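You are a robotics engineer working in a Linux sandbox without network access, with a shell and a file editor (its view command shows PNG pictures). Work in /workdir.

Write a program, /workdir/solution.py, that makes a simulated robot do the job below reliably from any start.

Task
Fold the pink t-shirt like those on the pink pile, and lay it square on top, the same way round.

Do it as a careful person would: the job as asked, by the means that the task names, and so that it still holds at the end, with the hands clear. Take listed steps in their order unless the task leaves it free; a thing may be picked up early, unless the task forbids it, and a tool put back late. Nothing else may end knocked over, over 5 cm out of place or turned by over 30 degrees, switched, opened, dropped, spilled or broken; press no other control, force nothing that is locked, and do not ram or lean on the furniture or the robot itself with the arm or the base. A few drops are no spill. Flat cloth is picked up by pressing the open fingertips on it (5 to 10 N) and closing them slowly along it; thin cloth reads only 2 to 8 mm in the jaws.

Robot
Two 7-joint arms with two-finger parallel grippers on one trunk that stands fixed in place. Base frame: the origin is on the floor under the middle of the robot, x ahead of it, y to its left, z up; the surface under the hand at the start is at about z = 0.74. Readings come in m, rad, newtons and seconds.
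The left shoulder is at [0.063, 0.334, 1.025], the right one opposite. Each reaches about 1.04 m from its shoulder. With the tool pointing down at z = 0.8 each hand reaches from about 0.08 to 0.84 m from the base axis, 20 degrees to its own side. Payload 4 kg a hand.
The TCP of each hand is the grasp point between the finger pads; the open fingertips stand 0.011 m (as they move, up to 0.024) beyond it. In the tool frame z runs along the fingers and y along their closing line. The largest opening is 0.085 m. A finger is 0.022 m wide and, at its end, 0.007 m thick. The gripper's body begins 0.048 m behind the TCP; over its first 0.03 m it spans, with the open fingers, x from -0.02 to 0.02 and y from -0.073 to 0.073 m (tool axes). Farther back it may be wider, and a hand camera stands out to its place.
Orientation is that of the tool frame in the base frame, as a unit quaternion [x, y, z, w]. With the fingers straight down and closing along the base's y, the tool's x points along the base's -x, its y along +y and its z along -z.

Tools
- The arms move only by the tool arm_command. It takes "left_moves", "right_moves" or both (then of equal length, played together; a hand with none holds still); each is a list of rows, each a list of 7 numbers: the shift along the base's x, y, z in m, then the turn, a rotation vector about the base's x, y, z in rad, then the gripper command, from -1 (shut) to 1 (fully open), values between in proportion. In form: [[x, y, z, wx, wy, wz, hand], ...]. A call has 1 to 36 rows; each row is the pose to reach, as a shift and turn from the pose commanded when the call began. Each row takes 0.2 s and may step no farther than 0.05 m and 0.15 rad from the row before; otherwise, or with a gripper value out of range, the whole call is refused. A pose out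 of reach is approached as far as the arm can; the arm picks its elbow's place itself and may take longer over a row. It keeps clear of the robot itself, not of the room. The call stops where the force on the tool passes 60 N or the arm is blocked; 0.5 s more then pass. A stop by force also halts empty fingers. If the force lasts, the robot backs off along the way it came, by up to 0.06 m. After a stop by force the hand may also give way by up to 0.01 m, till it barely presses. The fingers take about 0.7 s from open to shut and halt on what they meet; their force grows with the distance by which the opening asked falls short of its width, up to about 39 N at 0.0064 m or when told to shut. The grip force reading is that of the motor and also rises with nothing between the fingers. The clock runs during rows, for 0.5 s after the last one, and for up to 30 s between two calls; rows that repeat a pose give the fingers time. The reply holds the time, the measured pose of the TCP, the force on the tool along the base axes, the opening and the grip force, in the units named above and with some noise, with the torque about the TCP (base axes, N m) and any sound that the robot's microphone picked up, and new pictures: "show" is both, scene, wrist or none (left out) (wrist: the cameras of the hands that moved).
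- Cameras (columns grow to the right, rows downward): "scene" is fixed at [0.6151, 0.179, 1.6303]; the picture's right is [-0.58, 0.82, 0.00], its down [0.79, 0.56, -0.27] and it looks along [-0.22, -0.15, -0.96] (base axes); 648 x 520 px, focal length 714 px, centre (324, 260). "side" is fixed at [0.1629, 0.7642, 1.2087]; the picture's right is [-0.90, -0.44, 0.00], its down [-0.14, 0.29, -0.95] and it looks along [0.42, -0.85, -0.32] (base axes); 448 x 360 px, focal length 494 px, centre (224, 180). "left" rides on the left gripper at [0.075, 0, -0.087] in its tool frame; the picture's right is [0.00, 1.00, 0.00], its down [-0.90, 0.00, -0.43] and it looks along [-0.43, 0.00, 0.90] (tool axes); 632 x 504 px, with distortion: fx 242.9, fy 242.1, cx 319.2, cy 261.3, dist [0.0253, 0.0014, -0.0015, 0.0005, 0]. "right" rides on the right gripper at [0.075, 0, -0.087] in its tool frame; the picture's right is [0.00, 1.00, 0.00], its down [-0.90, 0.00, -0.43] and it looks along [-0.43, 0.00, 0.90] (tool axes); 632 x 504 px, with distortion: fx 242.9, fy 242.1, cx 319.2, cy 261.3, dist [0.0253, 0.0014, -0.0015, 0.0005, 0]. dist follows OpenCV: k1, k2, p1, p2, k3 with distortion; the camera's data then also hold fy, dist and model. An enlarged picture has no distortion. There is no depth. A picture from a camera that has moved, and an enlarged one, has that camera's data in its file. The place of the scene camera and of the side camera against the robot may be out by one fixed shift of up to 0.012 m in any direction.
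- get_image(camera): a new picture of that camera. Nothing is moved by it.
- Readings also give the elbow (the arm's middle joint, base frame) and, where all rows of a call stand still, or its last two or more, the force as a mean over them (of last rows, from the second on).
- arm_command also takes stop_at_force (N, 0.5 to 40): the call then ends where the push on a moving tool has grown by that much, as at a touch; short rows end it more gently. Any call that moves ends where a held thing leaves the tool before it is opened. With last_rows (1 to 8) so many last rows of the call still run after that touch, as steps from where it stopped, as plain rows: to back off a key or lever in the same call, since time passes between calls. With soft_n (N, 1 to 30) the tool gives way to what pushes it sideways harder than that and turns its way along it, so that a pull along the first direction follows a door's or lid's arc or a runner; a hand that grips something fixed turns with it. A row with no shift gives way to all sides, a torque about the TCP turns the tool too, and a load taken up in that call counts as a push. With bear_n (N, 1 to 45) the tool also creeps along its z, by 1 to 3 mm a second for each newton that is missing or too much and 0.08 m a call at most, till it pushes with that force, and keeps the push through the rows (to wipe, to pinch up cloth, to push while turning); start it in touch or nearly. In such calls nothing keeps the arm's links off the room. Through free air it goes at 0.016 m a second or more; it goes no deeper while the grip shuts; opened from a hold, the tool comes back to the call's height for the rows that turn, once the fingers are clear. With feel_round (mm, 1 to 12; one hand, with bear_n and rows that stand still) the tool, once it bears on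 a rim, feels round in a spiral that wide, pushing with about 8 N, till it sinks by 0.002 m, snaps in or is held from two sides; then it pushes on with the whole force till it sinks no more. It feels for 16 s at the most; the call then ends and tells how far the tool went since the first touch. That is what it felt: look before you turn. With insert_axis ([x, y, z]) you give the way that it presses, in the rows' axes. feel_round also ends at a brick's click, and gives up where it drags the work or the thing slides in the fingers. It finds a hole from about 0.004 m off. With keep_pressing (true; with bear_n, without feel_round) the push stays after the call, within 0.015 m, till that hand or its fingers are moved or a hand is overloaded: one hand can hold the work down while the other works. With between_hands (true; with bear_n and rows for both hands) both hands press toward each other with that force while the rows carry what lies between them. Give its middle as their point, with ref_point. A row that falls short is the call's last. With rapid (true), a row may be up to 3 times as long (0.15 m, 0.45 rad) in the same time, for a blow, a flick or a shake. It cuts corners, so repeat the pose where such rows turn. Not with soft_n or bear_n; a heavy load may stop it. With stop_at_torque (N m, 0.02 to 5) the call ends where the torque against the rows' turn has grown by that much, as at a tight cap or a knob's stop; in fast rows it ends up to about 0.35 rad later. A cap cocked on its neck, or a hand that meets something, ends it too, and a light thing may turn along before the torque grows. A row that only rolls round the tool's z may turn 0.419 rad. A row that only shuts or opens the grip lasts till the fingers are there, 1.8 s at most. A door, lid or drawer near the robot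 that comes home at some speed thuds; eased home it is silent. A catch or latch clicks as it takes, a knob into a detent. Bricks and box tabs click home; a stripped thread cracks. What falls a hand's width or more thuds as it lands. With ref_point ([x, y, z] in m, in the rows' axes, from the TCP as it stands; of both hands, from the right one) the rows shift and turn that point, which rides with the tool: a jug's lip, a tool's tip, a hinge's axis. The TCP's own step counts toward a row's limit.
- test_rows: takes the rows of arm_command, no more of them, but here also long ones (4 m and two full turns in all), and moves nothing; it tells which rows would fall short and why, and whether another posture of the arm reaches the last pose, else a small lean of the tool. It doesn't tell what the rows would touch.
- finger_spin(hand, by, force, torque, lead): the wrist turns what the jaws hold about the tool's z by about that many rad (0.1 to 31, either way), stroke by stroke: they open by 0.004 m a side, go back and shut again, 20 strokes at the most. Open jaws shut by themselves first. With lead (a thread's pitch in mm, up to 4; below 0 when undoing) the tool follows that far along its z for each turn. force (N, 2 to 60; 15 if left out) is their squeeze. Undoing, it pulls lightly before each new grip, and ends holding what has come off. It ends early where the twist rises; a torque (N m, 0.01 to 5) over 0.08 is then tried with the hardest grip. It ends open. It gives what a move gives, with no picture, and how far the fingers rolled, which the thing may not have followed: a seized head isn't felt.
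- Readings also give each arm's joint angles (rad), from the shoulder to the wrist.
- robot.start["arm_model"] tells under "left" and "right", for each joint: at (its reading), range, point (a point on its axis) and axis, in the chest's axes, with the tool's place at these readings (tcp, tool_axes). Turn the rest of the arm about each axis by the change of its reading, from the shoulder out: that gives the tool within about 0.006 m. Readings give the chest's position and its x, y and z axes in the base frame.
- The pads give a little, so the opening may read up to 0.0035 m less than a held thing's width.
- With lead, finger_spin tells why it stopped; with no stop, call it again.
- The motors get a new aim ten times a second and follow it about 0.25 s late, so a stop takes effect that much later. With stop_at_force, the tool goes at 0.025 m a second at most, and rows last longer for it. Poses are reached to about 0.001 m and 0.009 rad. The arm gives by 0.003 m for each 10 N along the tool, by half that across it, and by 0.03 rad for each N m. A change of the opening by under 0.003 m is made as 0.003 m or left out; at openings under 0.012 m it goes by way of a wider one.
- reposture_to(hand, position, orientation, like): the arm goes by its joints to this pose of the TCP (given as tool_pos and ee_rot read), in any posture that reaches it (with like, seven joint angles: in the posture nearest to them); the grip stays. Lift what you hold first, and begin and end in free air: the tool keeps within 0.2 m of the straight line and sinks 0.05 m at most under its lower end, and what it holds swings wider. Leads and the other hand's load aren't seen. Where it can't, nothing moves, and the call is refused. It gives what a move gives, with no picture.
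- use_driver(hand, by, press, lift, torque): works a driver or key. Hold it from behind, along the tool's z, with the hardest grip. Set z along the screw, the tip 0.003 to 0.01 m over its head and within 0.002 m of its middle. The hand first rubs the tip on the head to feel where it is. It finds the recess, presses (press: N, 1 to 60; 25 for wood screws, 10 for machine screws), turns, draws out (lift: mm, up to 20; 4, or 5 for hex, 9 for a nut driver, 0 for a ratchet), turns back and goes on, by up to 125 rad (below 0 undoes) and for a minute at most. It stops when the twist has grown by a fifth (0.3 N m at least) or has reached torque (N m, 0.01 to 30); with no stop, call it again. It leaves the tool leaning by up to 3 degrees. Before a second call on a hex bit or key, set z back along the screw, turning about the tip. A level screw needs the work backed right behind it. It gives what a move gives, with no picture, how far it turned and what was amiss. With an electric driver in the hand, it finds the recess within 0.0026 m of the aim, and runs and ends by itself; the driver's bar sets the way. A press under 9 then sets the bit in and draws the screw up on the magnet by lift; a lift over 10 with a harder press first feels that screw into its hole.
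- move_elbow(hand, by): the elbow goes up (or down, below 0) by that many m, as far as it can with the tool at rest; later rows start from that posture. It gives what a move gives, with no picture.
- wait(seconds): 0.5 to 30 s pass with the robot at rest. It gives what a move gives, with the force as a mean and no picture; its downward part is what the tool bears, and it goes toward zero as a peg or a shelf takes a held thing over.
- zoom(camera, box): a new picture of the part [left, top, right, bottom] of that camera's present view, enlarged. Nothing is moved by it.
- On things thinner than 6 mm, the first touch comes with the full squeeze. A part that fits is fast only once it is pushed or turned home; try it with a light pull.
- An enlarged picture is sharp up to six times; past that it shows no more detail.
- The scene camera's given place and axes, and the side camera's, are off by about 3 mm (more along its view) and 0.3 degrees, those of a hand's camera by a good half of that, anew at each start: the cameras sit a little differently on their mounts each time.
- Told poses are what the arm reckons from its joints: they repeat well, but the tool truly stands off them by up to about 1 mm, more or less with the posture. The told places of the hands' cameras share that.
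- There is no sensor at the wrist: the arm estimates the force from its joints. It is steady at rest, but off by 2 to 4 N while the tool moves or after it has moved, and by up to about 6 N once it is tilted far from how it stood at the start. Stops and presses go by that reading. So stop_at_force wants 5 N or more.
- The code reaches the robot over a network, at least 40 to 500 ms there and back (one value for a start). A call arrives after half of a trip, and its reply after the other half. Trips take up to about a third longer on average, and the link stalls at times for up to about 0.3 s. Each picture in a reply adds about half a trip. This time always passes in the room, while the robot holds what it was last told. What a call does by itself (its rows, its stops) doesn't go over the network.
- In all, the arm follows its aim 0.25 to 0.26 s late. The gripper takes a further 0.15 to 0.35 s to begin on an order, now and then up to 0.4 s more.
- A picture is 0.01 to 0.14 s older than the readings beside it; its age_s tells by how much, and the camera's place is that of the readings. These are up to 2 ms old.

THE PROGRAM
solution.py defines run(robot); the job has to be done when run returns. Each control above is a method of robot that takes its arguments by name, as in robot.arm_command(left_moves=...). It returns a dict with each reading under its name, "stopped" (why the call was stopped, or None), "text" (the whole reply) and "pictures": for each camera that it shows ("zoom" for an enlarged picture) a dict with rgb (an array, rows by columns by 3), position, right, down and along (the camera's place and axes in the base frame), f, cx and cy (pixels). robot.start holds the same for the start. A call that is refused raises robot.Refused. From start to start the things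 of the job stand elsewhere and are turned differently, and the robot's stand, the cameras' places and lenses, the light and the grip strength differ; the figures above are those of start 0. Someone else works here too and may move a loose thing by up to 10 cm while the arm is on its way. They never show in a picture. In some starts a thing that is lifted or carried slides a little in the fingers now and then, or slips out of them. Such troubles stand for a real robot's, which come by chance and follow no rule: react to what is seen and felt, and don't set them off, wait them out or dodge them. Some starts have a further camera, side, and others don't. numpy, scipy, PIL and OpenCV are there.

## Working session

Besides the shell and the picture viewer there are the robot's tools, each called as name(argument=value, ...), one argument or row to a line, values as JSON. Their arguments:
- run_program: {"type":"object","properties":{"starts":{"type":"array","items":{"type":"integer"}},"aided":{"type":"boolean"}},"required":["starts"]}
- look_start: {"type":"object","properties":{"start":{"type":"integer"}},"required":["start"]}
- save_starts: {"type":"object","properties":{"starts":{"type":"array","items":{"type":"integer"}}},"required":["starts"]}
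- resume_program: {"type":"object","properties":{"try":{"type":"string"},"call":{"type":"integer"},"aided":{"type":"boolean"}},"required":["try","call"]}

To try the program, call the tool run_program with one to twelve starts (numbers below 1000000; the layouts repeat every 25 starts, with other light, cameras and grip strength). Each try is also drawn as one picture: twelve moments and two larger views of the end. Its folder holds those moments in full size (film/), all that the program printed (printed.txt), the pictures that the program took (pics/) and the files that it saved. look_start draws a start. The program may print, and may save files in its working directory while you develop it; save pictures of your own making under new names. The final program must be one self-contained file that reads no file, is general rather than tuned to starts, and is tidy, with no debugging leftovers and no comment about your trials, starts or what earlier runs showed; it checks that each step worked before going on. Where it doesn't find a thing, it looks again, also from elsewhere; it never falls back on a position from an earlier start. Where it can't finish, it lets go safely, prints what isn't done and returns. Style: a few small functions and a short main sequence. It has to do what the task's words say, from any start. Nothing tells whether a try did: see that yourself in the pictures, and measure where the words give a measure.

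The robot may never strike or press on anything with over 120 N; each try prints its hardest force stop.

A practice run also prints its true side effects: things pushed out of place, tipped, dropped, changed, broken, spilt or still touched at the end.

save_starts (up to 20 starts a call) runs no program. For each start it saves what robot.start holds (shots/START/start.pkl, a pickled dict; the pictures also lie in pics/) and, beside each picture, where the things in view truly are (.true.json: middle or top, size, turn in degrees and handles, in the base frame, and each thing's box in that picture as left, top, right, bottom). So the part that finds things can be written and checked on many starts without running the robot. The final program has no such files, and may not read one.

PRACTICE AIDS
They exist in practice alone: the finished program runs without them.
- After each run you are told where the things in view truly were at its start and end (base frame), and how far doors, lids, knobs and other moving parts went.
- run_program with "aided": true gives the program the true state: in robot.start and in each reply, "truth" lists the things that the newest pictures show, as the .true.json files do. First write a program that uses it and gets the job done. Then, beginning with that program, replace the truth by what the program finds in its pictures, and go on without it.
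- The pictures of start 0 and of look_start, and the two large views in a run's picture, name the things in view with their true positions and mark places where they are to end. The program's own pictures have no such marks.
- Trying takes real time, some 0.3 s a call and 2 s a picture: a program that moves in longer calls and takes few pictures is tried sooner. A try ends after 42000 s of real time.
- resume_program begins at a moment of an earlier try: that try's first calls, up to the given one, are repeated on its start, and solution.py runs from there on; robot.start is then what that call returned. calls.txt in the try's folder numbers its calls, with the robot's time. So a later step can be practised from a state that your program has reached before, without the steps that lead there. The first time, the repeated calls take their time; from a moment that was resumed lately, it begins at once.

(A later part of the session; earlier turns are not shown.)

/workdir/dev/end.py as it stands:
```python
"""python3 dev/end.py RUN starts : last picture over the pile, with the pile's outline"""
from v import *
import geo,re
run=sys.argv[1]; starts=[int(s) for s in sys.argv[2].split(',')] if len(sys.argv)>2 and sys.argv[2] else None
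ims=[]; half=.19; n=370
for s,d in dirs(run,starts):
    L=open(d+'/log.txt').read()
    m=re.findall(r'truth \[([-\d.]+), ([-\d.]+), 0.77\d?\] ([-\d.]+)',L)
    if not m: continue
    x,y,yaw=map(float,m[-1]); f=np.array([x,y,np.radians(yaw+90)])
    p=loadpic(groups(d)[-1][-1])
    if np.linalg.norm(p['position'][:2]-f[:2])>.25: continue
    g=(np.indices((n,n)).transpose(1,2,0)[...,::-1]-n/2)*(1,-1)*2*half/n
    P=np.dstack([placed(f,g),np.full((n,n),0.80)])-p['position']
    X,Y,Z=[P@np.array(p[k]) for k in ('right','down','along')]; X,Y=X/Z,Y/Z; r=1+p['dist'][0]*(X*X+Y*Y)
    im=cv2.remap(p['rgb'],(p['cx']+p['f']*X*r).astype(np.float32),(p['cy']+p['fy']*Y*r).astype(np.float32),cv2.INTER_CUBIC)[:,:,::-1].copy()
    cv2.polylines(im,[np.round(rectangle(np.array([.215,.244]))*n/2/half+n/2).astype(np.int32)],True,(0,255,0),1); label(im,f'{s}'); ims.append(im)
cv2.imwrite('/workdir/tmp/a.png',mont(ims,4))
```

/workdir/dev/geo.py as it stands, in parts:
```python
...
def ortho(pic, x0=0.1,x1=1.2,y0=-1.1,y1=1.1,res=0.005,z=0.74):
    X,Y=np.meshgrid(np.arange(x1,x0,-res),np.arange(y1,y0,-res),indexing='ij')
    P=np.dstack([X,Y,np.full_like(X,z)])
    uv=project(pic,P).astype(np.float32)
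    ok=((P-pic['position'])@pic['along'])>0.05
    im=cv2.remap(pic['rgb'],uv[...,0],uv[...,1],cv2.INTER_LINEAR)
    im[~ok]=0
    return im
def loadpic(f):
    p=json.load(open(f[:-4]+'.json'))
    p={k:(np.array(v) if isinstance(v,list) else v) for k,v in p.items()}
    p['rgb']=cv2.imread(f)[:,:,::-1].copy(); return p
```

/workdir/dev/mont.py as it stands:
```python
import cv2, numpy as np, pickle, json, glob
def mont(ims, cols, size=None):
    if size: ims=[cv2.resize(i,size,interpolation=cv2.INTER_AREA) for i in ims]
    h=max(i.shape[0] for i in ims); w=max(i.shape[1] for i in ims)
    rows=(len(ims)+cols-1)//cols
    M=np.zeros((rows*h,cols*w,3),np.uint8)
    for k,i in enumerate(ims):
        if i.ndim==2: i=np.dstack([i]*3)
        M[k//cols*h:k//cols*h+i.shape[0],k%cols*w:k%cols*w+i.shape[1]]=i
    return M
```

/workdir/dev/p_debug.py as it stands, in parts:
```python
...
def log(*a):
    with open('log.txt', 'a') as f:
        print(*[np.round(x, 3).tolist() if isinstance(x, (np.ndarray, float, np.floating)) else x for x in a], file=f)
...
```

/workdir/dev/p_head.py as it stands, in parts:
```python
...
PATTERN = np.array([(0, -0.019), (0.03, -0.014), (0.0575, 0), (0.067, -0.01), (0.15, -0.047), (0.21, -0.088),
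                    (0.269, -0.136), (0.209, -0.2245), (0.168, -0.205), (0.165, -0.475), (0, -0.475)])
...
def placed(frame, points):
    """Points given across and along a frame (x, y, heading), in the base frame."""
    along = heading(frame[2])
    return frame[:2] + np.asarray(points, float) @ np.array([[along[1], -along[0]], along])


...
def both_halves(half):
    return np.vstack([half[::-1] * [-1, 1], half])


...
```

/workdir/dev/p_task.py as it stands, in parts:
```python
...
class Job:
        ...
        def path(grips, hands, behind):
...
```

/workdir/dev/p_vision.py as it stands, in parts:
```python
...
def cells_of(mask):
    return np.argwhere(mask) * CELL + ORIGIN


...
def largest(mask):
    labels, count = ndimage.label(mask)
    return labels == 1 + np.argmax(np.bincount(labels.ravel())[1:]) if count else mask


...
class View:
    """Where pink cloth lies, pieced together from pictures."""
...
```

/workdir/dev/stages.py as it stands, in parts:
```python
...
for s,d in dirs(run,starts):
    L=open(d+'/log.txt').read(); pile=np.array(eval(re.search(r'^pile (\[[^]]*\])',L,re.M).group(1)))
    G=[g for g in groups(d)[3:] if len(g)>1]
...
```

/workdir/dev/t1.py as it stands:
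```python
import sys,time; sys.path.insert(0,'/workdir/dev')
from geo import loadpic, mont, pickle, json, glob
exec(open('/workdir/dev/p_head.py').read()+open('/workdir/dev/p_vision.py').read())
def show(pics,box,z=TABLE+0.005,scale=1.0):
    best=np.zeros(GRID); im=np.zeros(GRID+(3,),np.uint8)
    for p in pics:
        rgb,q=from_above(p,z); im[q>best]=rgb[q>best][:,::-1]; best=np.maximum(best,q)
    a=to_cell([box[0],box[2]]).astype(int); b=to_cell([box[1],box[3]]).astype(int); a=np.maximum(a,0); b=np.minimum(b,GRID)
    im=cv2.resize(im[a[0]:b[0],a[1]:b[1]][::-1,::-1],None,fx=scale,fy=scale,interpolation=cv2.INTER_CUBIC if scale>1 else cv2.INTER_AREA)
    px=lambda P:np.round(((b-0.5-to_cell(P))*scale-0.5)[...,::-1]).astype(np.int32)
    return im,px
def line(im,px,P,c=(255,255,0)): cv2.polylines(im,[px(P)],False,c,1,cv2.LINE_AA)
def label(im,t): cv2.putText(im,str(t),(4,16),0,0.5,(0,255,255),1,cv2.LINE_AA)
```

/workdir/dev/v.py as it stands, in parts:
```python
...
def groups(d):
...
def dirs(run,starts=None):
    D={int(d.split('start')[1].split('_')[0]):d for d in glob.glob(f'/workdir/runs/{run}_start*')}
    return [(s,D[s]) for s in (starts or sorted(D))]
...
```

```bash
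cd /workdir && python3 dev/end.py 010 0,2,4,5,6,15,16,18 && echo ok; cat dev/v.py dev/geo.py; cat runs/010_start0/calls.txt | tail -45 | cut -c1-200
```

```text
ok
"""python3 dev/v.py RUN K[,K..] [starts] : ortho montage of the K-th group of pictures of each try"""
from t1 import *
import re,os
def groups(d):
    G=[]; last=None
    for f in sorted(glob.glob(d+'/pics/*_left.png')+glob.glob(d+'/pics/*_right.png')):
        n=int(os.path.basename(f)[:3])
        if n==0: continue
        if last is not None and n==last+1: G[-1].append(f)
        else: G.append([f])
        last=n
    return G
def dirs(run,starts=None):
    D={int(d.split('start')[1].split('_')[0]):d for d in glob.glob(f'/workdir/runs/{run}_start*')}
    return [(s,D[s]) for s in (starts or sorted(D))]
def centre(pics,z):
    v=View(pics,z); m=v.cloth
    return cells_of(largest(m)).mean(axis=0) if m.any() else np.array([.55,0])
if __name__=='__main__':
    run=sys.argv[1]; ks=[int(k) for k in sys.argv[2].split(',')]; starts=[int(s) for s in sys.argv[3].split(',')] if len(sys.argv)>3 and sys.argv[3] else None
    half=float(sys.argv[4]) if len(sys.argv)>4 else 0.36; cols=int(sys.argv[5]) if len(sys.argv)>5 else 4
    ims=[]
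    for s,d in dirs(run,starts):
        G=groups(d)
        for k in ks:
            if k>=len(G): continue
            pics=[loadpic(f) for f in G[k]]; c=centre(pics,.745)
            im,px=show(pics,(c[0]-half,c[0]+half,c[1]-half,c[1]+half),scale=(1440/cols)/(2*half/CELL)); label(im,f'{s}/{k} #{os.path.basename(G[k][0])[:3]}'); ims.append(im)
    cv2.imwrite('/workdir/tmp/a.png',mont(ims,cols))
import sys; sys.path.insert(0,'/workdir/dev')
from mont import *
from base import project
def ortho(pic, x0=0.1,x1=1.2,y0=-1.1,y1=1.1,res=0.005,z=0.74):
    X,Y=np.meshgrid(np.arange(x1,x0,-res),np.arange(y1,y0,-res),indexing='ij')
    P=np.dstack([X,Y,np.full_like(X,z)])
    uv=project(pic,P).astype(np.float32)
    ok=((P-pic['position'])@pic['along'])>0.05
    im=cv2.remap(pic['rgb'],uv[...,0],uv[...,1],cv2.INTER_LINEAR)
    im[~ok]=0
    return im
def loadpic(f):
    p=json.load(open(f[:-4]+'.json'))
    p={k:(np.array(v) if isinstance(v,list) else v) for k,v in p.items()}
    p['rgb']=cv2.imread(f)[:,:,::-1].copy(); return p
60 112.7 s arm_command
61 114.6 s arm_command
62 116.3 s arm_command
63 120.1 s arm_command
64 121.4 s arm_command
65 122.6 s arm_command
66 125.2 s arm_command
67 125.2 s get_image
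68 125.3 s get_image
69 130.4 s arm_command
70 131.5 s arm_command
71 133.3 s arm_command
72 138.7 s arm_command
73 140.0 s arm_command
74 141.3 s arm_command
75 145.1 s arm_command
76 145.1 s get_image
77 145.2 s get_image
78 150.9 s arm_command
79 153.7 s move_elbow
80 155.6 s arm_command
81 157.3 s arm_command
82 161.7 s arm_command
83 165.2 s arm_command
84 166.2 s arm_command
85 168.7 s arm_command
86 168.8 s get_image
87 168.8 s get_image
88 172.1 s arm_command
89 172.1 s get_image
90 172.2 s get_image
91 176.2 s arm_command
92 178.1 s arm_command
93 179.9 s arm_command
94 187.7 s arm_command
95 192.2 s arm_command
96 194.5 s arm_command
97 195.6 s arm_command
98 199.3 s arm_command
99 202.2 s move_elbow
100 202.2 s get_image
101 202.4 s get_image
102 205.6 s arm_command
103 205.7 s get_image
104 205.8 s get_image
```

View /workdir/tmp/a.png

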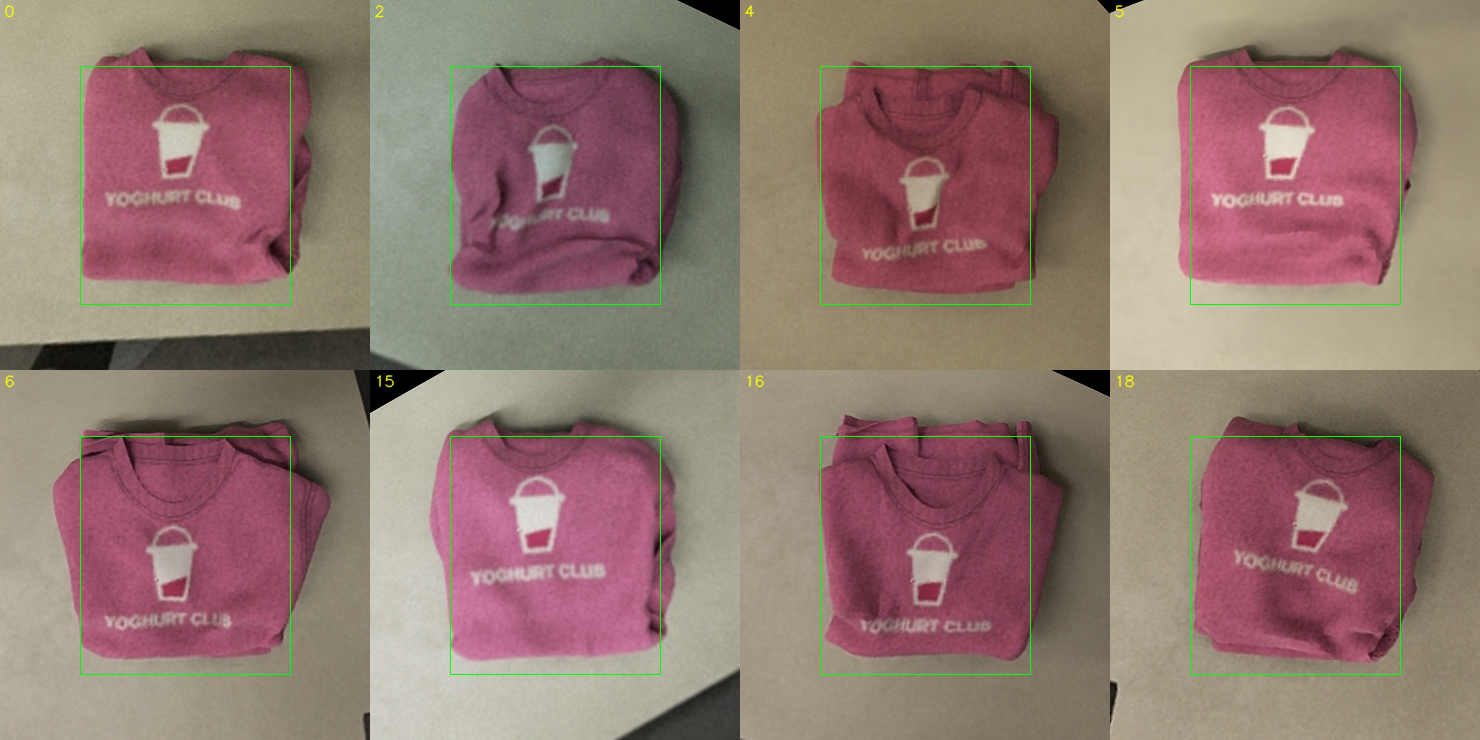

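```bash
cd /workdir && python3 dev/stages.py 010 0,2,5,15,18 -1 4 0.27 'side -1' && for s in 0 5 15; do grep -A200 'side -1' runs/010_start$s/log.txt | grep -v '^#' | cut -c1-300; done
```

```text
side -1 [[-0.268, -0.118], [-0.258, -0.143], [-0.125, -0.482], [-0.157, -0.457]]
fold [0.713, 0.343, 0.743, -0.048, 0.102, -0.002, 0.0] [0.393, 0.258, 0.743, -0.046, 0.0, 0.002, 0.0] [0.7, 0.077, 0.758, -0.048, 0.132, 0.394, 0.0] [0.389, 0.194, 0.758, -0.046, 0.03, 0.599, 0.0]
   truth [[0.361, 0.089, 0.75], [0.376, 0.206, 0.76], [0.711, 0.07, 0.768], [0.722, 0.137, 0.757]] [0.825, 0.104, 0.742] 0.54 0.778 [[0.353, 0.018, 0.75], [0.808, 0.001, 0.745], [0.824, 0.188, 0.744], [0.36, 0.225, 0.742]]
frame [0.83, 0.1, -0.053] (array([0.5937407 , 0.11219521, 3.0842785 ]), array([0.21312818, 0.49222654]))
fold [0.384, 0.186, 0.747, 1.514, -0.009, -0.301, 0.0] [0.376, 0.054, 0.744, 1.516, 0.007, 0.103, 0.0] [0.792, 0.165, 0.768, 1.514, 0.069, -0.41, 0.0] [0.785, 0.033, 0.768, 1.516, 0.13, 0.647, 0.0]
   truth [[0.808, 0.061, 0.747], [0.806, 0.183, 0.771], [0.741, 0.064, 0.76], [0.739, 0.136, 0.755]] [0.839, 0.104, 0.742] 0.28 0.794 [[0.603, 0.003, 0.762], [0.823, 0.0, 0.745], [0.833, 0.198, 0.746], [0.614, 0.212, 0.757]]
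packet [0.723, 0.105, 3.092] [0.215, 0.25]
swing 1.3 [5.566, 4.954, 4.887, 2.156, 2.27, 3.975]
   elbow right [0.062, -0.172, 0.117] [0.016, -0.031, 0.004] 153.7
   truth [[0.695, 0.123, 0.746], [0.576, 0.153, 0.77], [0.674, 0.058, 0.759], [0.604, 0.075, 0.755]] [0.662, 0.164, 0.742] 0.28 0.791 [[0.498, -0.028, 0.756], [0.691, -0.091, 0.761], [0.761, 0.116, 0.753], [0.569, 0.182, 0.746]]
pile [0.543, -0.288, -0.119, 0.775]
packet [0.632, 0.055, -1.905] [0.214, 0.253]
   truth [[0.609, -0.25, 0.788], [0.589, -0.397, 0.745], [0.603, -0.319, 0.785], [0.599, -0.306, 0.793]] [0.656, -0.297, 0.753] 0.31 0.826 [[0.435, -0.389, 0.796], [0.637, -0.419, 0.779], [0.665, -0.196, 0.761], [0.438, -0.179, 0.804]]
   truth [0.527, -0.284, 0.771] -93.0
   truth [0.536, -0.284, 0.75] -96.0
   elbow left [-0.117, -0.072, 0.077] [-0.025, -0.033, 0.004] 202.2
side -1 [[-0.267, -0.134], [-0.25, -0.159], [-0.125, -0.472], [-0.146, -0.447]]
fold [0.715, 0.388, 0.745, -0.112, 0.403, -0.045, 0.0] [0.42, 0.324, 0.744, 0.184, 0.3, 0.054, 0.0] [0.686, 0.14, 0.758, -0.112, 0.471, 0.55, 0.0] [0.411, 0.245, 0.758, 0.184, 0.358, 0.563, 0.0]
   truth [[0.367, 0.137, 0.764], [0.386, 0.252, 0.781], [0.684, 0.13, 0.774], [0.726, 0.16, 0.76]] [0.818, 0.147, 0.742] 0.52 0.781 [[0.358, 0.108, 0.753], [0.792, 0.038, 0.745], [0.81, 0.245, 0.753], [0.375, 0.273, 0.751]]
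frame [0.83, 0.141, -0.088] (array([0.5883199 , 0.16549203, 3.02886531]), array([0.21096707, 0.48247811]))
   elbow right [0.142, -0.136, 0.087] [0.041, -0.033, 0.004] 134.5
fold [0.387, 0.243, 0.747, 1.485, -0.023, -0.307, 0.0] [0.393, 0.11, 0.746, 1.482, 0.013, 0.107, 0.0] [0.795, 0.207, 0.768, 1.485, 0.165, -0.383, 0.0] [0.766, 0.077, 0.768, 1.482, 0.116, 0.705, 0.0]
   truth [[0.77, 0.101, 0.754], [0.812, 0.214, 0.764], [0.708, 0.129, 0.765], [0.736, 0.163, 0.757]] [0.824, 0.145, 0.742] 0.29 0.803 [[0.593, 0.058, 0.755], [0.797, 0.036, 0.746], [0.819, 0.247, 0.75], [0.603, 0.267, 0.745]]
packet [0.708, 0.153, 3.017] [0.215, 0.248]
   truth [[0.703, 0.238, 0.753], [0.596, 0.19, 0.76], [0.73, 0.175, 0.763], [0.686, 0.17, 0.753]] [0.636, 0.244, 0.742] 0.29 0.787 [[0.57, 0.169, 0.75], [0.709, 0.005, 0.745], [0.864, 0.147, 0.754], [0.729, 0.304, 0.748]]
pile [0.658, -0.248, -0.245, 0.775]
packet [0.713, 0.161, -0.879] [0.215, 0.25]
   truth [[0.736, -0.208, 0.791], [0.694, -0.373, 0.751], [0.711, -0.32, 0.782], [0.712, -0.276, 0.791]] [0.776, -0.279, 0.756] 0.32 0.82 [[0.534, -0.321, 0.802], [0.709, -0.408, 0.743], [0.797, -0.169, 0.764], [0.583, -0.125, 0.809]]
   truth [0.648, -0.25, 0.771] -102.0
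   truth [0.658, -0.253, 0.75] -105.0
   elbow left [-0.107, -0.087, 0.084] [-0.019, -0.041, 0.003] 194.5
side -1 [[-0.267, -0.123], [-0.254, -0.148], [-0.125, -0.466], [-0.153, -0.441]]
   elbow right [0.097, -0.079, 0.046] [0.031, -0.023, 0.004] 117.5
fold [0.695, 0.278, 0.741, -0.012, 0.004, -0.002, 0.0] [0.401, 0.184, 0.741, -0.014, 0.006, 0.002, 0.0] [0.691, 0.004, 0.758, -0.012, 0.283, 0.36, 0.0] [0.4, 0.106, 0.758, -0.014, 0.019, 0.9, 0.0]
   truth [[0.362, 0.005, 0.751], [0.368, 0.109, 0.761], [0.703, -0.006, 0.777], [0.713, 0.035, 0.759]] [0.825, 0.031, 0.742] 0.54 0.777 [[0.354, -0.062, 0.745], [0.809, -0.081, 0.746], [0.816, 0.121, 0.749], [0.357, 0.132, 0.742]]
frame [0.833, 0.021, -0.05] (array([0.59617627, 0.03260904, 3.10121048]), array([0.2144529 , 0.48982414]))
   elbow left [0.077, 0.134, 0.039] [0.027, 0.042, 0.004] 139.2
   elbow right [0.134, -0.18, 0.1] [0.035, -0.039, 0.005] 141.7
fold [0.368, 0.117, 0.744, 1.523, 0.006, -0.006, 0.0] [0.363, -0.03, 0.743, -1.622, 0.004, 0.004, 0.0] [0.795, 0.096, 0.768, 1.523, 0.166, -0.197, 0.0] [0.784, -0.051, 0.768, -1.622, 0.153, 0.285, 0.0]
   truth [[0.816, -0.014, 0.749], [0.792, 0.089, 0.787], [0.719, -0.008, 0.762], [0.711, 0.035, 0.758]] [0.822, 0.028, 0.742] 0.27 0.79 [[0.59, -0.076, 0.747], [0.803, -0.084, 0.745], [0.814, 0.122, 0.746], [0.598, 0.135, 0.75]]
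packet [0.711, 0.025, 3.115] [0.215, 0.239]
swing 1.3 [5.061, 4.497, 4.041, 2.041, 3.528, 6.08]
   elbow left [-0.061, -0.123, 0.052] [-0.019, -0.047, 0.006] 163.3
   truth [[0.69, 0.04, 0.747], [0.579, 0.067, 0.771], [0.652, -0.047, 0.762], [0.61, -0.037, 0.757]] [0.653, 0.066, 0.742] 0.28 0.791 [[0.479, -0.115, 0.755], [0.672, -0.187, 0.757], [0.753, 0.011, 0.747], [0.562, 0.089, 0.748]]
pile [0.574, -0.343, -0.536, 0.778]
packet [0.619, -0.041, -1.927] [0.219, 0.252]
   truth [[0.702, -0.281, 0.78], [0.585, -0.477, 0.752], [0.621, -0.396, 0.792], [0.608, -0.381, 0.79]] [0.691, -0.39, 0.757] 0.32 0.822 [[0.445, -0.401, 0.799], [0.614, -0.493, 0.762], [0.739, -0.306, 0.766], [0.544, -0.204, 0.809]]
   elbow right [-0.054, -0.114, 0.045] [-0.005, -0.027, 0.003] 211.6
   elbow left [0.06, -0.167, 0.07] [0.018, -0.026, 0.004] 218.4
```

View /workdir/tmp/a.png

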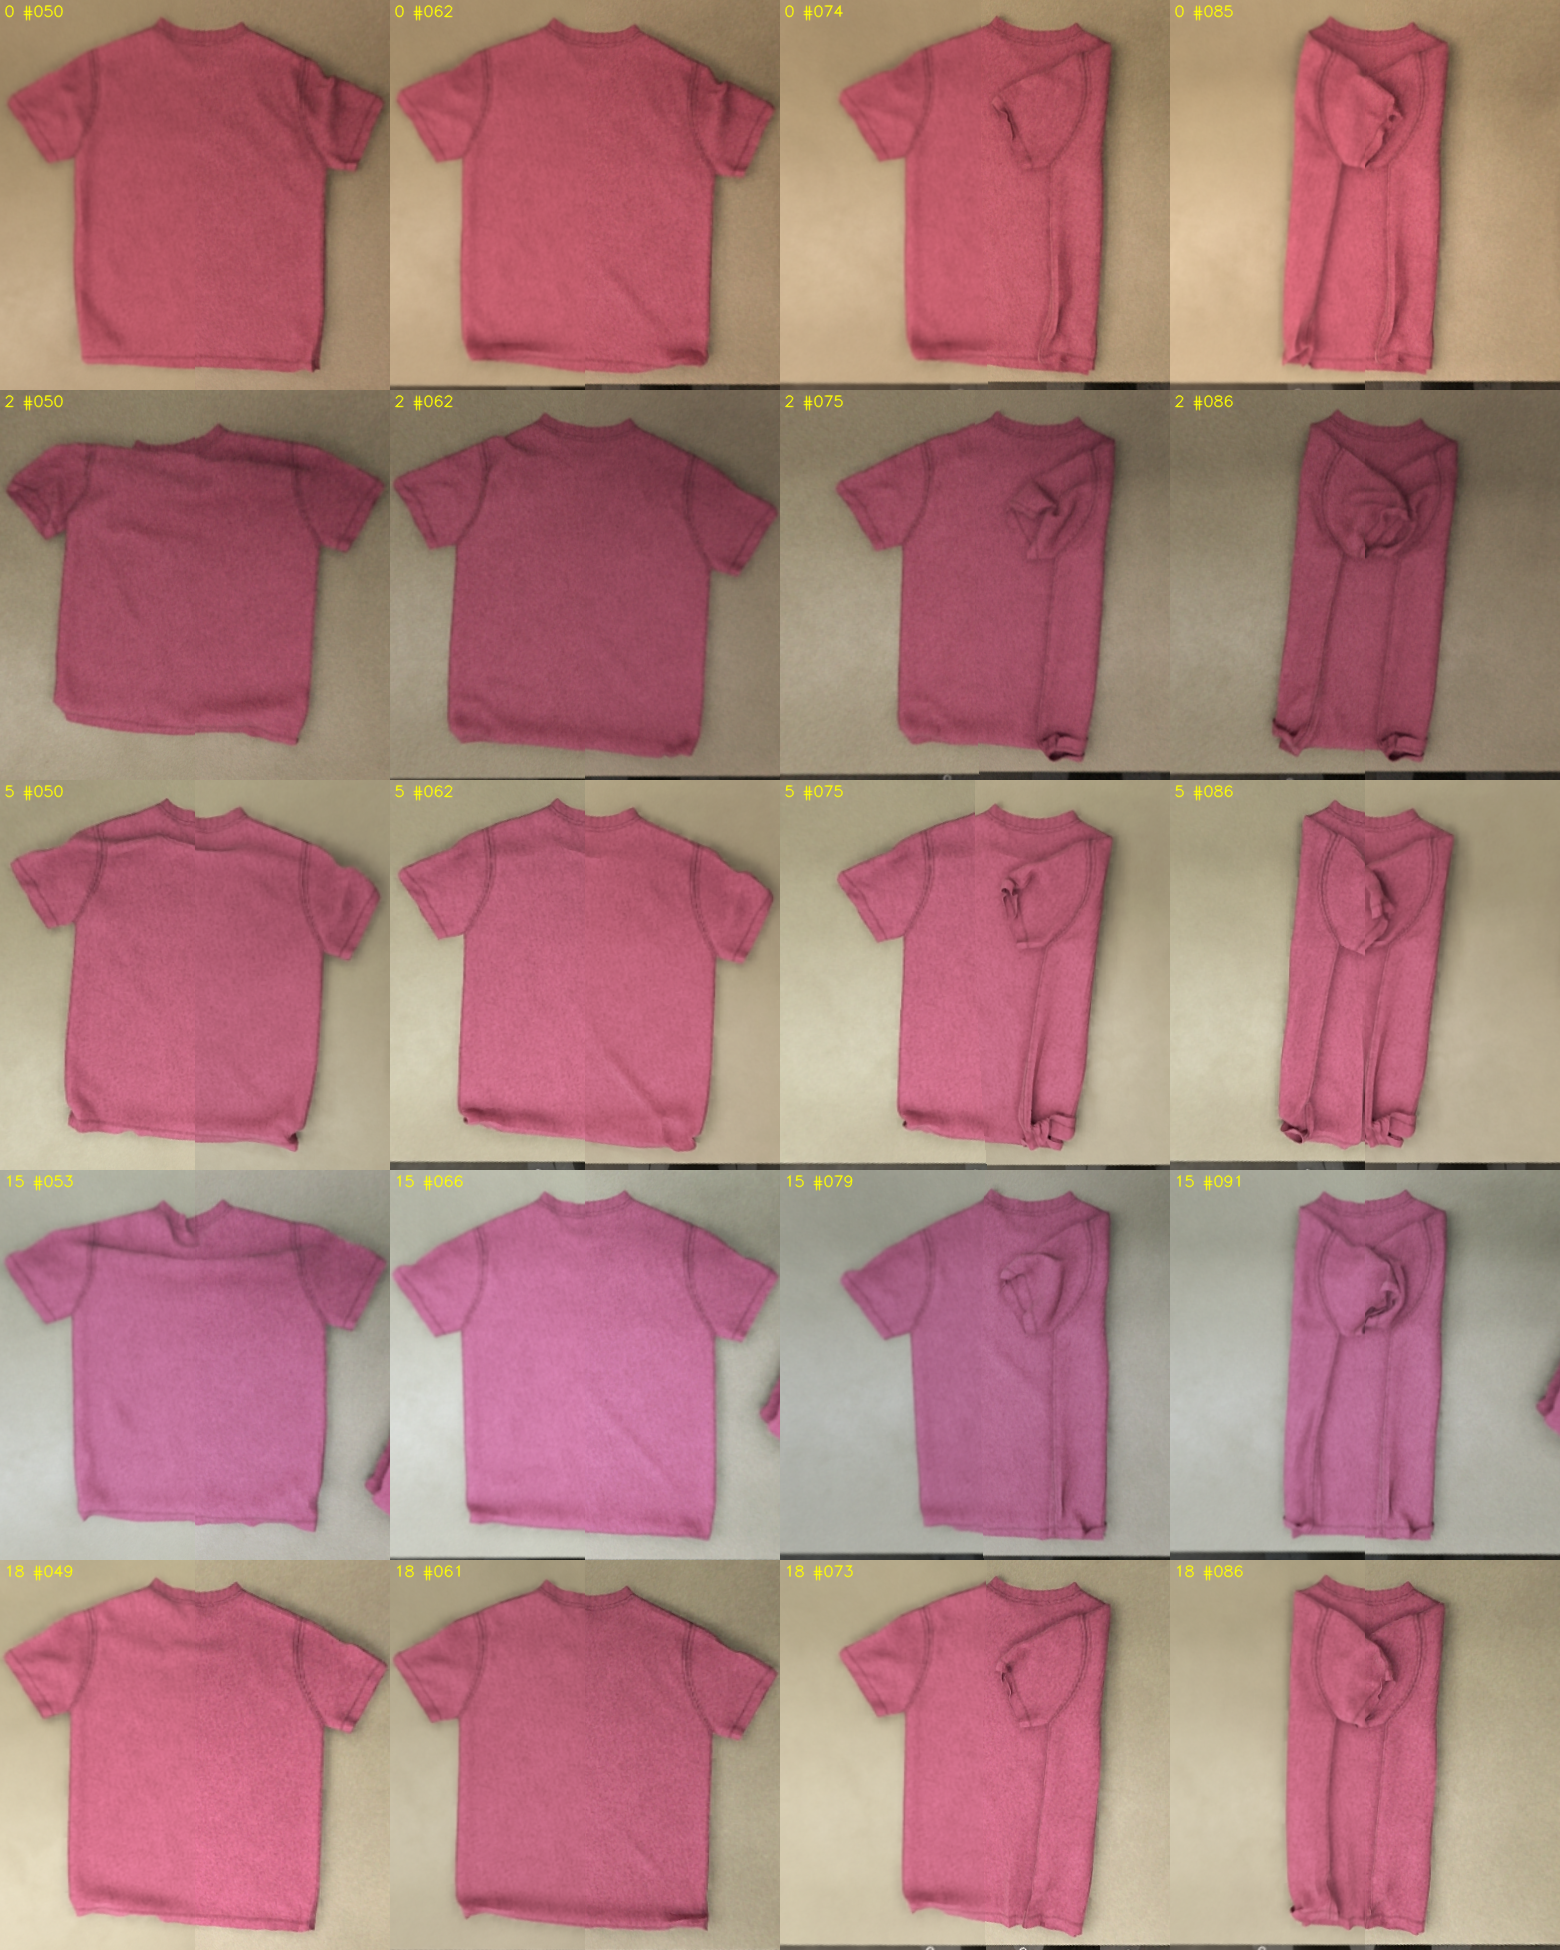

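```bash
cd /workdir && python3 dev/stages.py 010 10,21 0 5 0.36 && for s in 10 21; do echo == $s; grep -v '^#\|truth\|elbow' runs/010_start$s/log.txt | cut -c1-200; done; tail -12 runs/010_start21/log.txt | cut -c1-250
```

```text
== 10
variant 10 {'u': 0.185, 'pull': 0.12, 'half': 'hem', 'arc': 0.11, 'sweep': 1, 'taper': 0.102, 'pitch': 0.9, 'turn': 'hop', 'press': 6, 'bite': 0.016, 'drag': 0.07, 'lay': 0.4}
pile [0.454, -0.209, 0.221, 0.775] table [0.232, -0.596] [1.03, 0.7]
state [0.371, -0.01, -1.435] 0.013 [0.905, 0.0] [0.733, 0.0] [0.118, 0.0] [0.0, 0.0] False
middle [0.5, 0.18] tip [0.403, 0.207] 2.101 0.649
far end [0.548, 0.148] [-0.195, 0.981]
gap 0.475
state [0.176, 0.358, 2.361] 0.012 [0.0, 0.0] [0.0, 0.107] [0.265, 1.0] [0.854, 1.0] False
middle [0.5, 0.18] tip [0.376, 0.414] 1.792 0.958
far end [0.484, 0.124] [0.102, 0.995]
gap 0.47
state [0.531, -0.062, -0.989] 0.013 [0.833, 0.0] [0.027, 0.0] [1.0, 0.0] [0.244, 0.0] False
middle [0.5, 0.18] tip [0.382, 0.418] 2.325 0.425
far end [0.51, 0.126] [0.065, 0.998]
gap 0.47
state [0.324, 0.408, 1.853] 0.013 [0.0, 0.429] [0.0, 0.0] [0.0, 0.824] [0.659, 0.78] False
middle [0.5, 0.18] tip [0.512, 0.246] -0.507 -1.0
far end [0.454, 0.344] [0.054, 0.999]
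gap 0.313
state [0.286, 0.471, 1.951] 0.012 [0.0, 0.0] [0.0, 0.293] [0.0, 0.882] [0.732, 0.585] False
middle [0.5, 0.18] tip [0.558, 0.351] 0.293 1.0
far end [0.534, 0.118] [-0.296, 0.955]
gap 0.47
== 21
variant 21 {'u': 0.215, 'pull': 0.12, 'half': 'collar', 'arc': 0.18, 'sweep': 1, 'taper': 0.09, 'pitch': 0.9, 'turn': 'hop', 'press': 6, 'bite': 0.016, 'drag': 0.04, 'lay': 0.4}
pile [0.401, -0.797, 0.114, 0.775] table [0.182, -1.098] [0.978, 0.2]
state [0.078, -0.58, -3.003] 0.013 [0.0, 0.0] [0.0, 0.0] [0.0, 0.735] [0.0, 0.927] False
middle [0.54, -0.06] tip [0.354, -0.396] 2.695 0.055
far end [0.572, -0.084] [0.114, 0.994]
gap 0.472
state [0.639, -0.203, -0.664] 0.012 [0.0, 0.762] [0.0, 0.573] [0.971, 0.103] [0.195, 0.0] False
middle [0.54, -0.06] tip [0.582, -0.26] -0.521 -1.0
far end [0.568, -0.072] [-0.314, 0.95]
gap 0.472
state [0.15, 0.097, 2.464] 0.012 [0.0, 0.0] [0.0, 0.187] [0.221, 1.0] [0.683, 1.0] False
middle [0.54, -0.06] tip [0.378, 0.187] 1.718 1.0
far end [0.584, -0.088] [0.074, 0.997]
gap 0.472
state [0.47, -0.287, -1.081] 0.012 [0.286, 0.762] [0.04, 0.0] [1.0, 0.0] [0.244, 0.0] False
middle [0.54, -0.06] tip [0.341, -0.291] 0.0 1.0
middle [0.54, -0.06] tip [0.341, -0.291] 0.0 1.0
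#71 t=147.6 real=1921 rows=9 rapid | r:[0.4198, -0.6201, 1.1055] F[0.3, -0.9, 0.3] w0.0853 e[0.19, -0.41, 1.42] q7 0.164 
#72 t=149.8 real=1923 rows=7 rapid | l:[0.3375, -0.2904, 0.8403] F[0.0, -0.7, -0.8] w0.04 e[0.29, 0.02, 1.18] q7 1.723 
#73 t=151.1 real=1926 rows=3 | l:[0.3419, -0.29, 0.7719] F[0.9, -0.7, -1.1] w0.04 e[0.31, 0.02, 1.15] q7 1.684 
#74 t=152.9 real=1936 rows=3 bear_n | l:[0.3419, -0.2902, 0.7639] F[1.6, -0.6, -0.3] w0.0 e[0.31, 0.02, 1.15] q7 1.682 
#75 t=154.2 real=1940 rows=1 | l:[0.3404, -0.2906, 0.7945] F[0.6, -0.7, -0.9] w0.04 e[0.3, 0.02, 1.16] q7 1.703 
#76 t=155.3 real=1941 rows=2 | l:[0.3288, -0.291, 0.7706] F[0.6, 0.1, -0.8] w0.04 e[0.3, 0.01, 1.15] q7 1.667 
#77 t=157.2 real=1942 rows=3 bear_n | l:[0.3283, -0.2901, 0.7638] F[-0.5, 1.3, 3.4] w0.0 e[0.3, 0.01, 1.15] q7 1.662 
#78 t=158.6 real=1943 rows=1 | l:[0.3287, -0.2908, 0.7915] F[1.0, -0.3, -1.0] w0.04 e[0.3, 0.02, 1.16] q7 1.674 
#79 t=159.7 real=1944 rows=2 | l:[0.3168, -0.2917, 0.7678] F[0.4, -0.2, 0.1] w0.04 e[0.3, 0.01, 1.16] q7 1.639 
#80 t=161.5 real=1945 rows=3 bear_n | l:[0.3173, -0.2909, 0.7639] F[-0.2, 1.2, 5.2] w0.0 e[0.3, 0.01, 1.16] q7 1.635 
#81 t=162.9 real=1946 rows=1 | l:[0.3159, -0.2907, 0.7913] F[1.1, -1.1, -0.6] w0.04 e[0.3, 0.02, 1.17] q7 1.651 
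```

View /workdir/tmp/a.png

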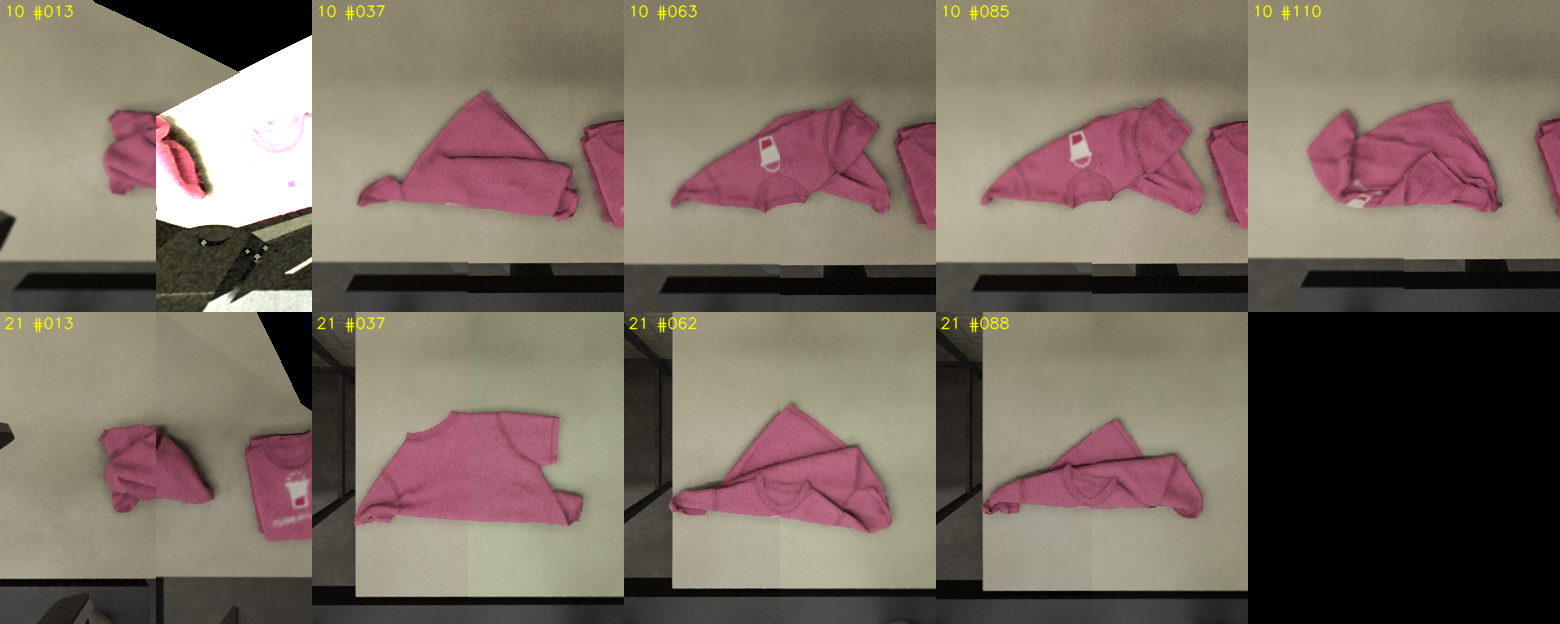

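```bash
cd /workdir && cat dev/t1.py dev/mont.py | head -60; cat > dev/lays.py <<'EOF'
"""python3 dev/lays.py RUN [starts] : the looks after each diagonal lay, cached as masks"""
from v import *
import geo,pickle
def stitched(pics,c,half,n,z=.748):
    O=[geo.ortho(p,c[0]-half,c[0]+half,c[1]-half,c[1]+half,2*half/n,z)[:n,:n,::-1].astype(float) for p in pics[:2]]
    if len(O)==1: return O[0].astype(np.uint8).copy()
    ok=[ndimage.binary_erosion(o.sum(axis=2)>0,iterations=2,border_value=1) for o in O]; both=ok[0]&ok[1]
    if both.any(): O[1]*=np.median(O[0][both],axis=0)/np.median(O[1][both],axis=0)
    use=ok[0]&((np.indices((n,n))[1]<n/2)|~ok[1]); return np.where(use[...,None],O[0],O[1]).clip(0,255).astype(np.uint8).copy()
def looks_after(d,marker):
    """picture groups that follow each log line that begins with marker"""
    L=open(d+'/log.txt').read(); out=[]; G=groups(d)
    for m in re.finditer('^'+marker,L,re.M):
        k=int(re.findall(r'^#(\d+)',L[:m.start()],re.M)[-1])
        # pics are numbered by call incl. get_image
        g=[g for g in G if int(os.path.basename(g[0])[:3])>k and len(g)>1]
        if g: out.append((g[0],L[m.start():]))
    return out
if __name__=='__main__':
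    run=sys.argv[1]; starts=[int(s) for s in sys.argv[2].split(',')] if len(sys.argv)>2 and sys.argv[2] else None
    ims=[]; half=.34; n=310
    for s,d in dirs(run,starts):
        L=open(d+'/log.txt').read(); pile=np.array(eval(re.search(r'^pile (\[[^]]*\])',L,re.M).group(1)))
        for g,rest in looks_after(d,'gap'):
            pics=[loadpic(f) for f in g]; v=View(pics,.745,pile); m=largest(v.cloth)
            c=(cells_of(m).min(axis=0)+cells_of(m).max(axis=0))/2
            im=stitched(pics,c,half,n); name=f'{run}_{s}_{os.path.basename(g[0])[:3]}'
            t=re.search(r'truth (\[\[.*?\]\]) (\[.*?\])',rest)
            truth=(np.array(eval(t.group(1))),np.array(eval(t.group(2)))) if t else None
            os.makedirs('/workdir/cache',exist_ok=True)
            pickle.dump(dict(mask=m,printed=v.printed,im=im,c=c,half=half,truth=truth,files=g,pile=pile),open(f'/workdir/cache/lay_{name}.pkl','wb'))
            px=lambda P:np.round((np.array([c[1]+half,c[0]+half])-np.asarray(P)[...,1::-1])*n/2/half).astype(np.int32)
            st=re.search(r'^state (\[.*?\])',rest,re.M)
            if st: cv2.polylines(im,[px(placed(np.array(eval(st.group(1))),both_halves(PATTERN)))],False,(0,255,0),1)
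            if truth:
                for k,p in enumerate([*truth[0],truth[1]]): cv2.putText(im,'0123N'[k],tuple(map(int,px(p)+(-4,4))),0,.45,(255,255,0),1)
            label(im,name[4:]); ims.append(im)
    cv2.imwrite('/workdir/tmp/a.png',mont(ims,5))
EOF
python3 dev/lays.py 010
```

```text
import sys,time; sys.path.insert(0,'/workdir/dev')
from geo import loadpic, mont, pickle, json, glob
exec(open('/workdir/dev/p_head.py').read()+open('/workdir/dev/p_vision.py').read())
def show(pics,box,z=TABLE+0.005,scale=1.0):
    best=np.zeros(GRID); im=np.zeros(GRID+(3,),np.uint8)
    for p in pics:
        rgb,q=from_above(p,z); im[q>best]=rgb[q>best][:,::-1]; best=np.maximum(best,q)
    a=to_cell([box[0],box[2]]).astype(int); b=to_cell([box[1],box[3]]).astype(int); a=np.maximum(a,0); b=np.minimum(b,GRID)
    im=cv2.resize(im[a[0]:b[0],a[1]:b[1]][::-1,::-1],None,fx=scale,fy=scale,interpolation=cv2.INTER_CUBIC if scale>1 else cv2.INTER_AREA)
    px=lambda P:np.round(((b-0.5-to_cell(P))*scale-0.5)[...,::-1]).astype(np.int32)
    return im,px
def line(im,px,P,c=(255,255,0)): cv2.polylines(im,[px(P)],False,c,1,cv2.LINE_AA)
def label(im,t): cv2.putText(im,str(t),(4,16),0,0.5,(0,255,255),1,cv2.LINE_AA)
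import cv2, numpy as np, pickle, json, glob
def mont(ims, cols, size=None):
    if size: ims=[cv2.resize(i,size,interpolation=cv2.INTER_AREA) for i in ims]
    h=max(i.shape[0] for i in ims); w=max(i.shape[1] for i in ims)
    rows=(len(ims)+cols-1)//cols
    M=np.zeros((rows*h,cols*w,3),np.uint8)
    for k,i in enumerate(ims):
        if i.ndim==2: i=np.dstack([i]*3)
        M[k//cols*h:k//cols*h+i.shape[0],k%cols*w:k%cols*w+i.shape[1]]=i
    return M
```

View /workdir/tmp/a.png

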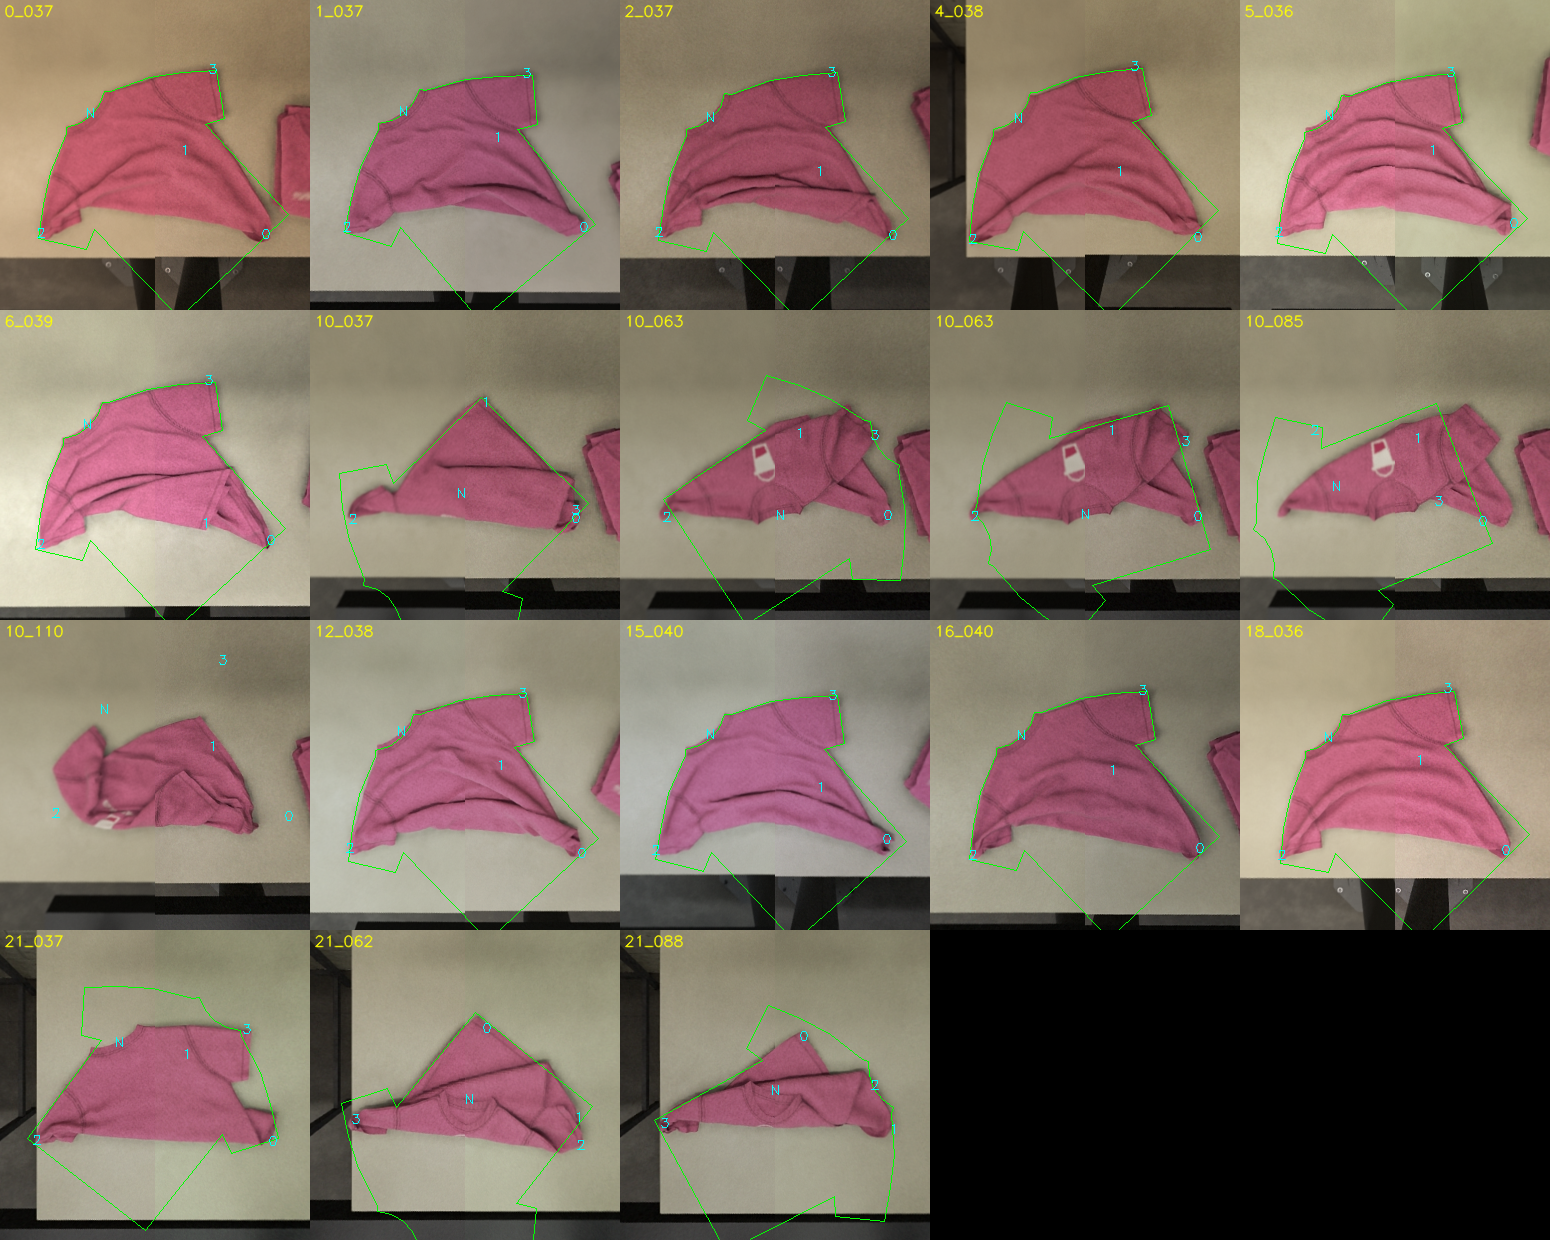

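```bash
cd /workdir && cat > dev/pk.py <<'EOF'
"""python3 dev/pk.py RUN starts marker[,marker] half : stitched looks that follow log markers"""
from lays import *
run=sys.argv[1]; starts=[int(s) for s in sys.argv[2].split(',')] if sys.argv[2] else None
marks=sys.argv[3].split(','); half=float(sys.argv[4]); cols=int(sys.argv[5]); n=min(1560//cols,390); ims=[]
for s,d in dirs(run,starts):
    L=open(d+'/log.txt').read(); pile=np.array(eval(re.search(r'^pile (\[[^]]*\])',L,re.M).group(1)))
    for mk in marks:
        mk,_,k=mk.partition('@'); found=looks_after(d,mk)
        try: found=[found[int(k)]] if k else found
        except IndexError: found=[]
        if not found: ims.append(np.zeros((n,n,3),np.uint8))
        for g,rest in found:
            pics=[loadpic(f) for f in g]; m=largest(View(pics,.755,pile).cloth)
            if not m.any(): ims.append(np.zeros((n,n,3),np.uint8)); continue
            c=(cells_of(m).min(axis=0)+cells_of(m).max(axis=0))/2
            im=stitched(pics,c,half,n,.755); label(im,f'{s} {mk} #{os.path.basename(g[0])[:3]}'); ims.append(im)
cv2.imwrite('/workdir/tmp/a.png',mont(ims,cols))
EOF
python3 dev/pk.py 010 0,2,5,15,18,4 'fold@2,packet@0' 0.19 4
```

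```text
(no output)
```

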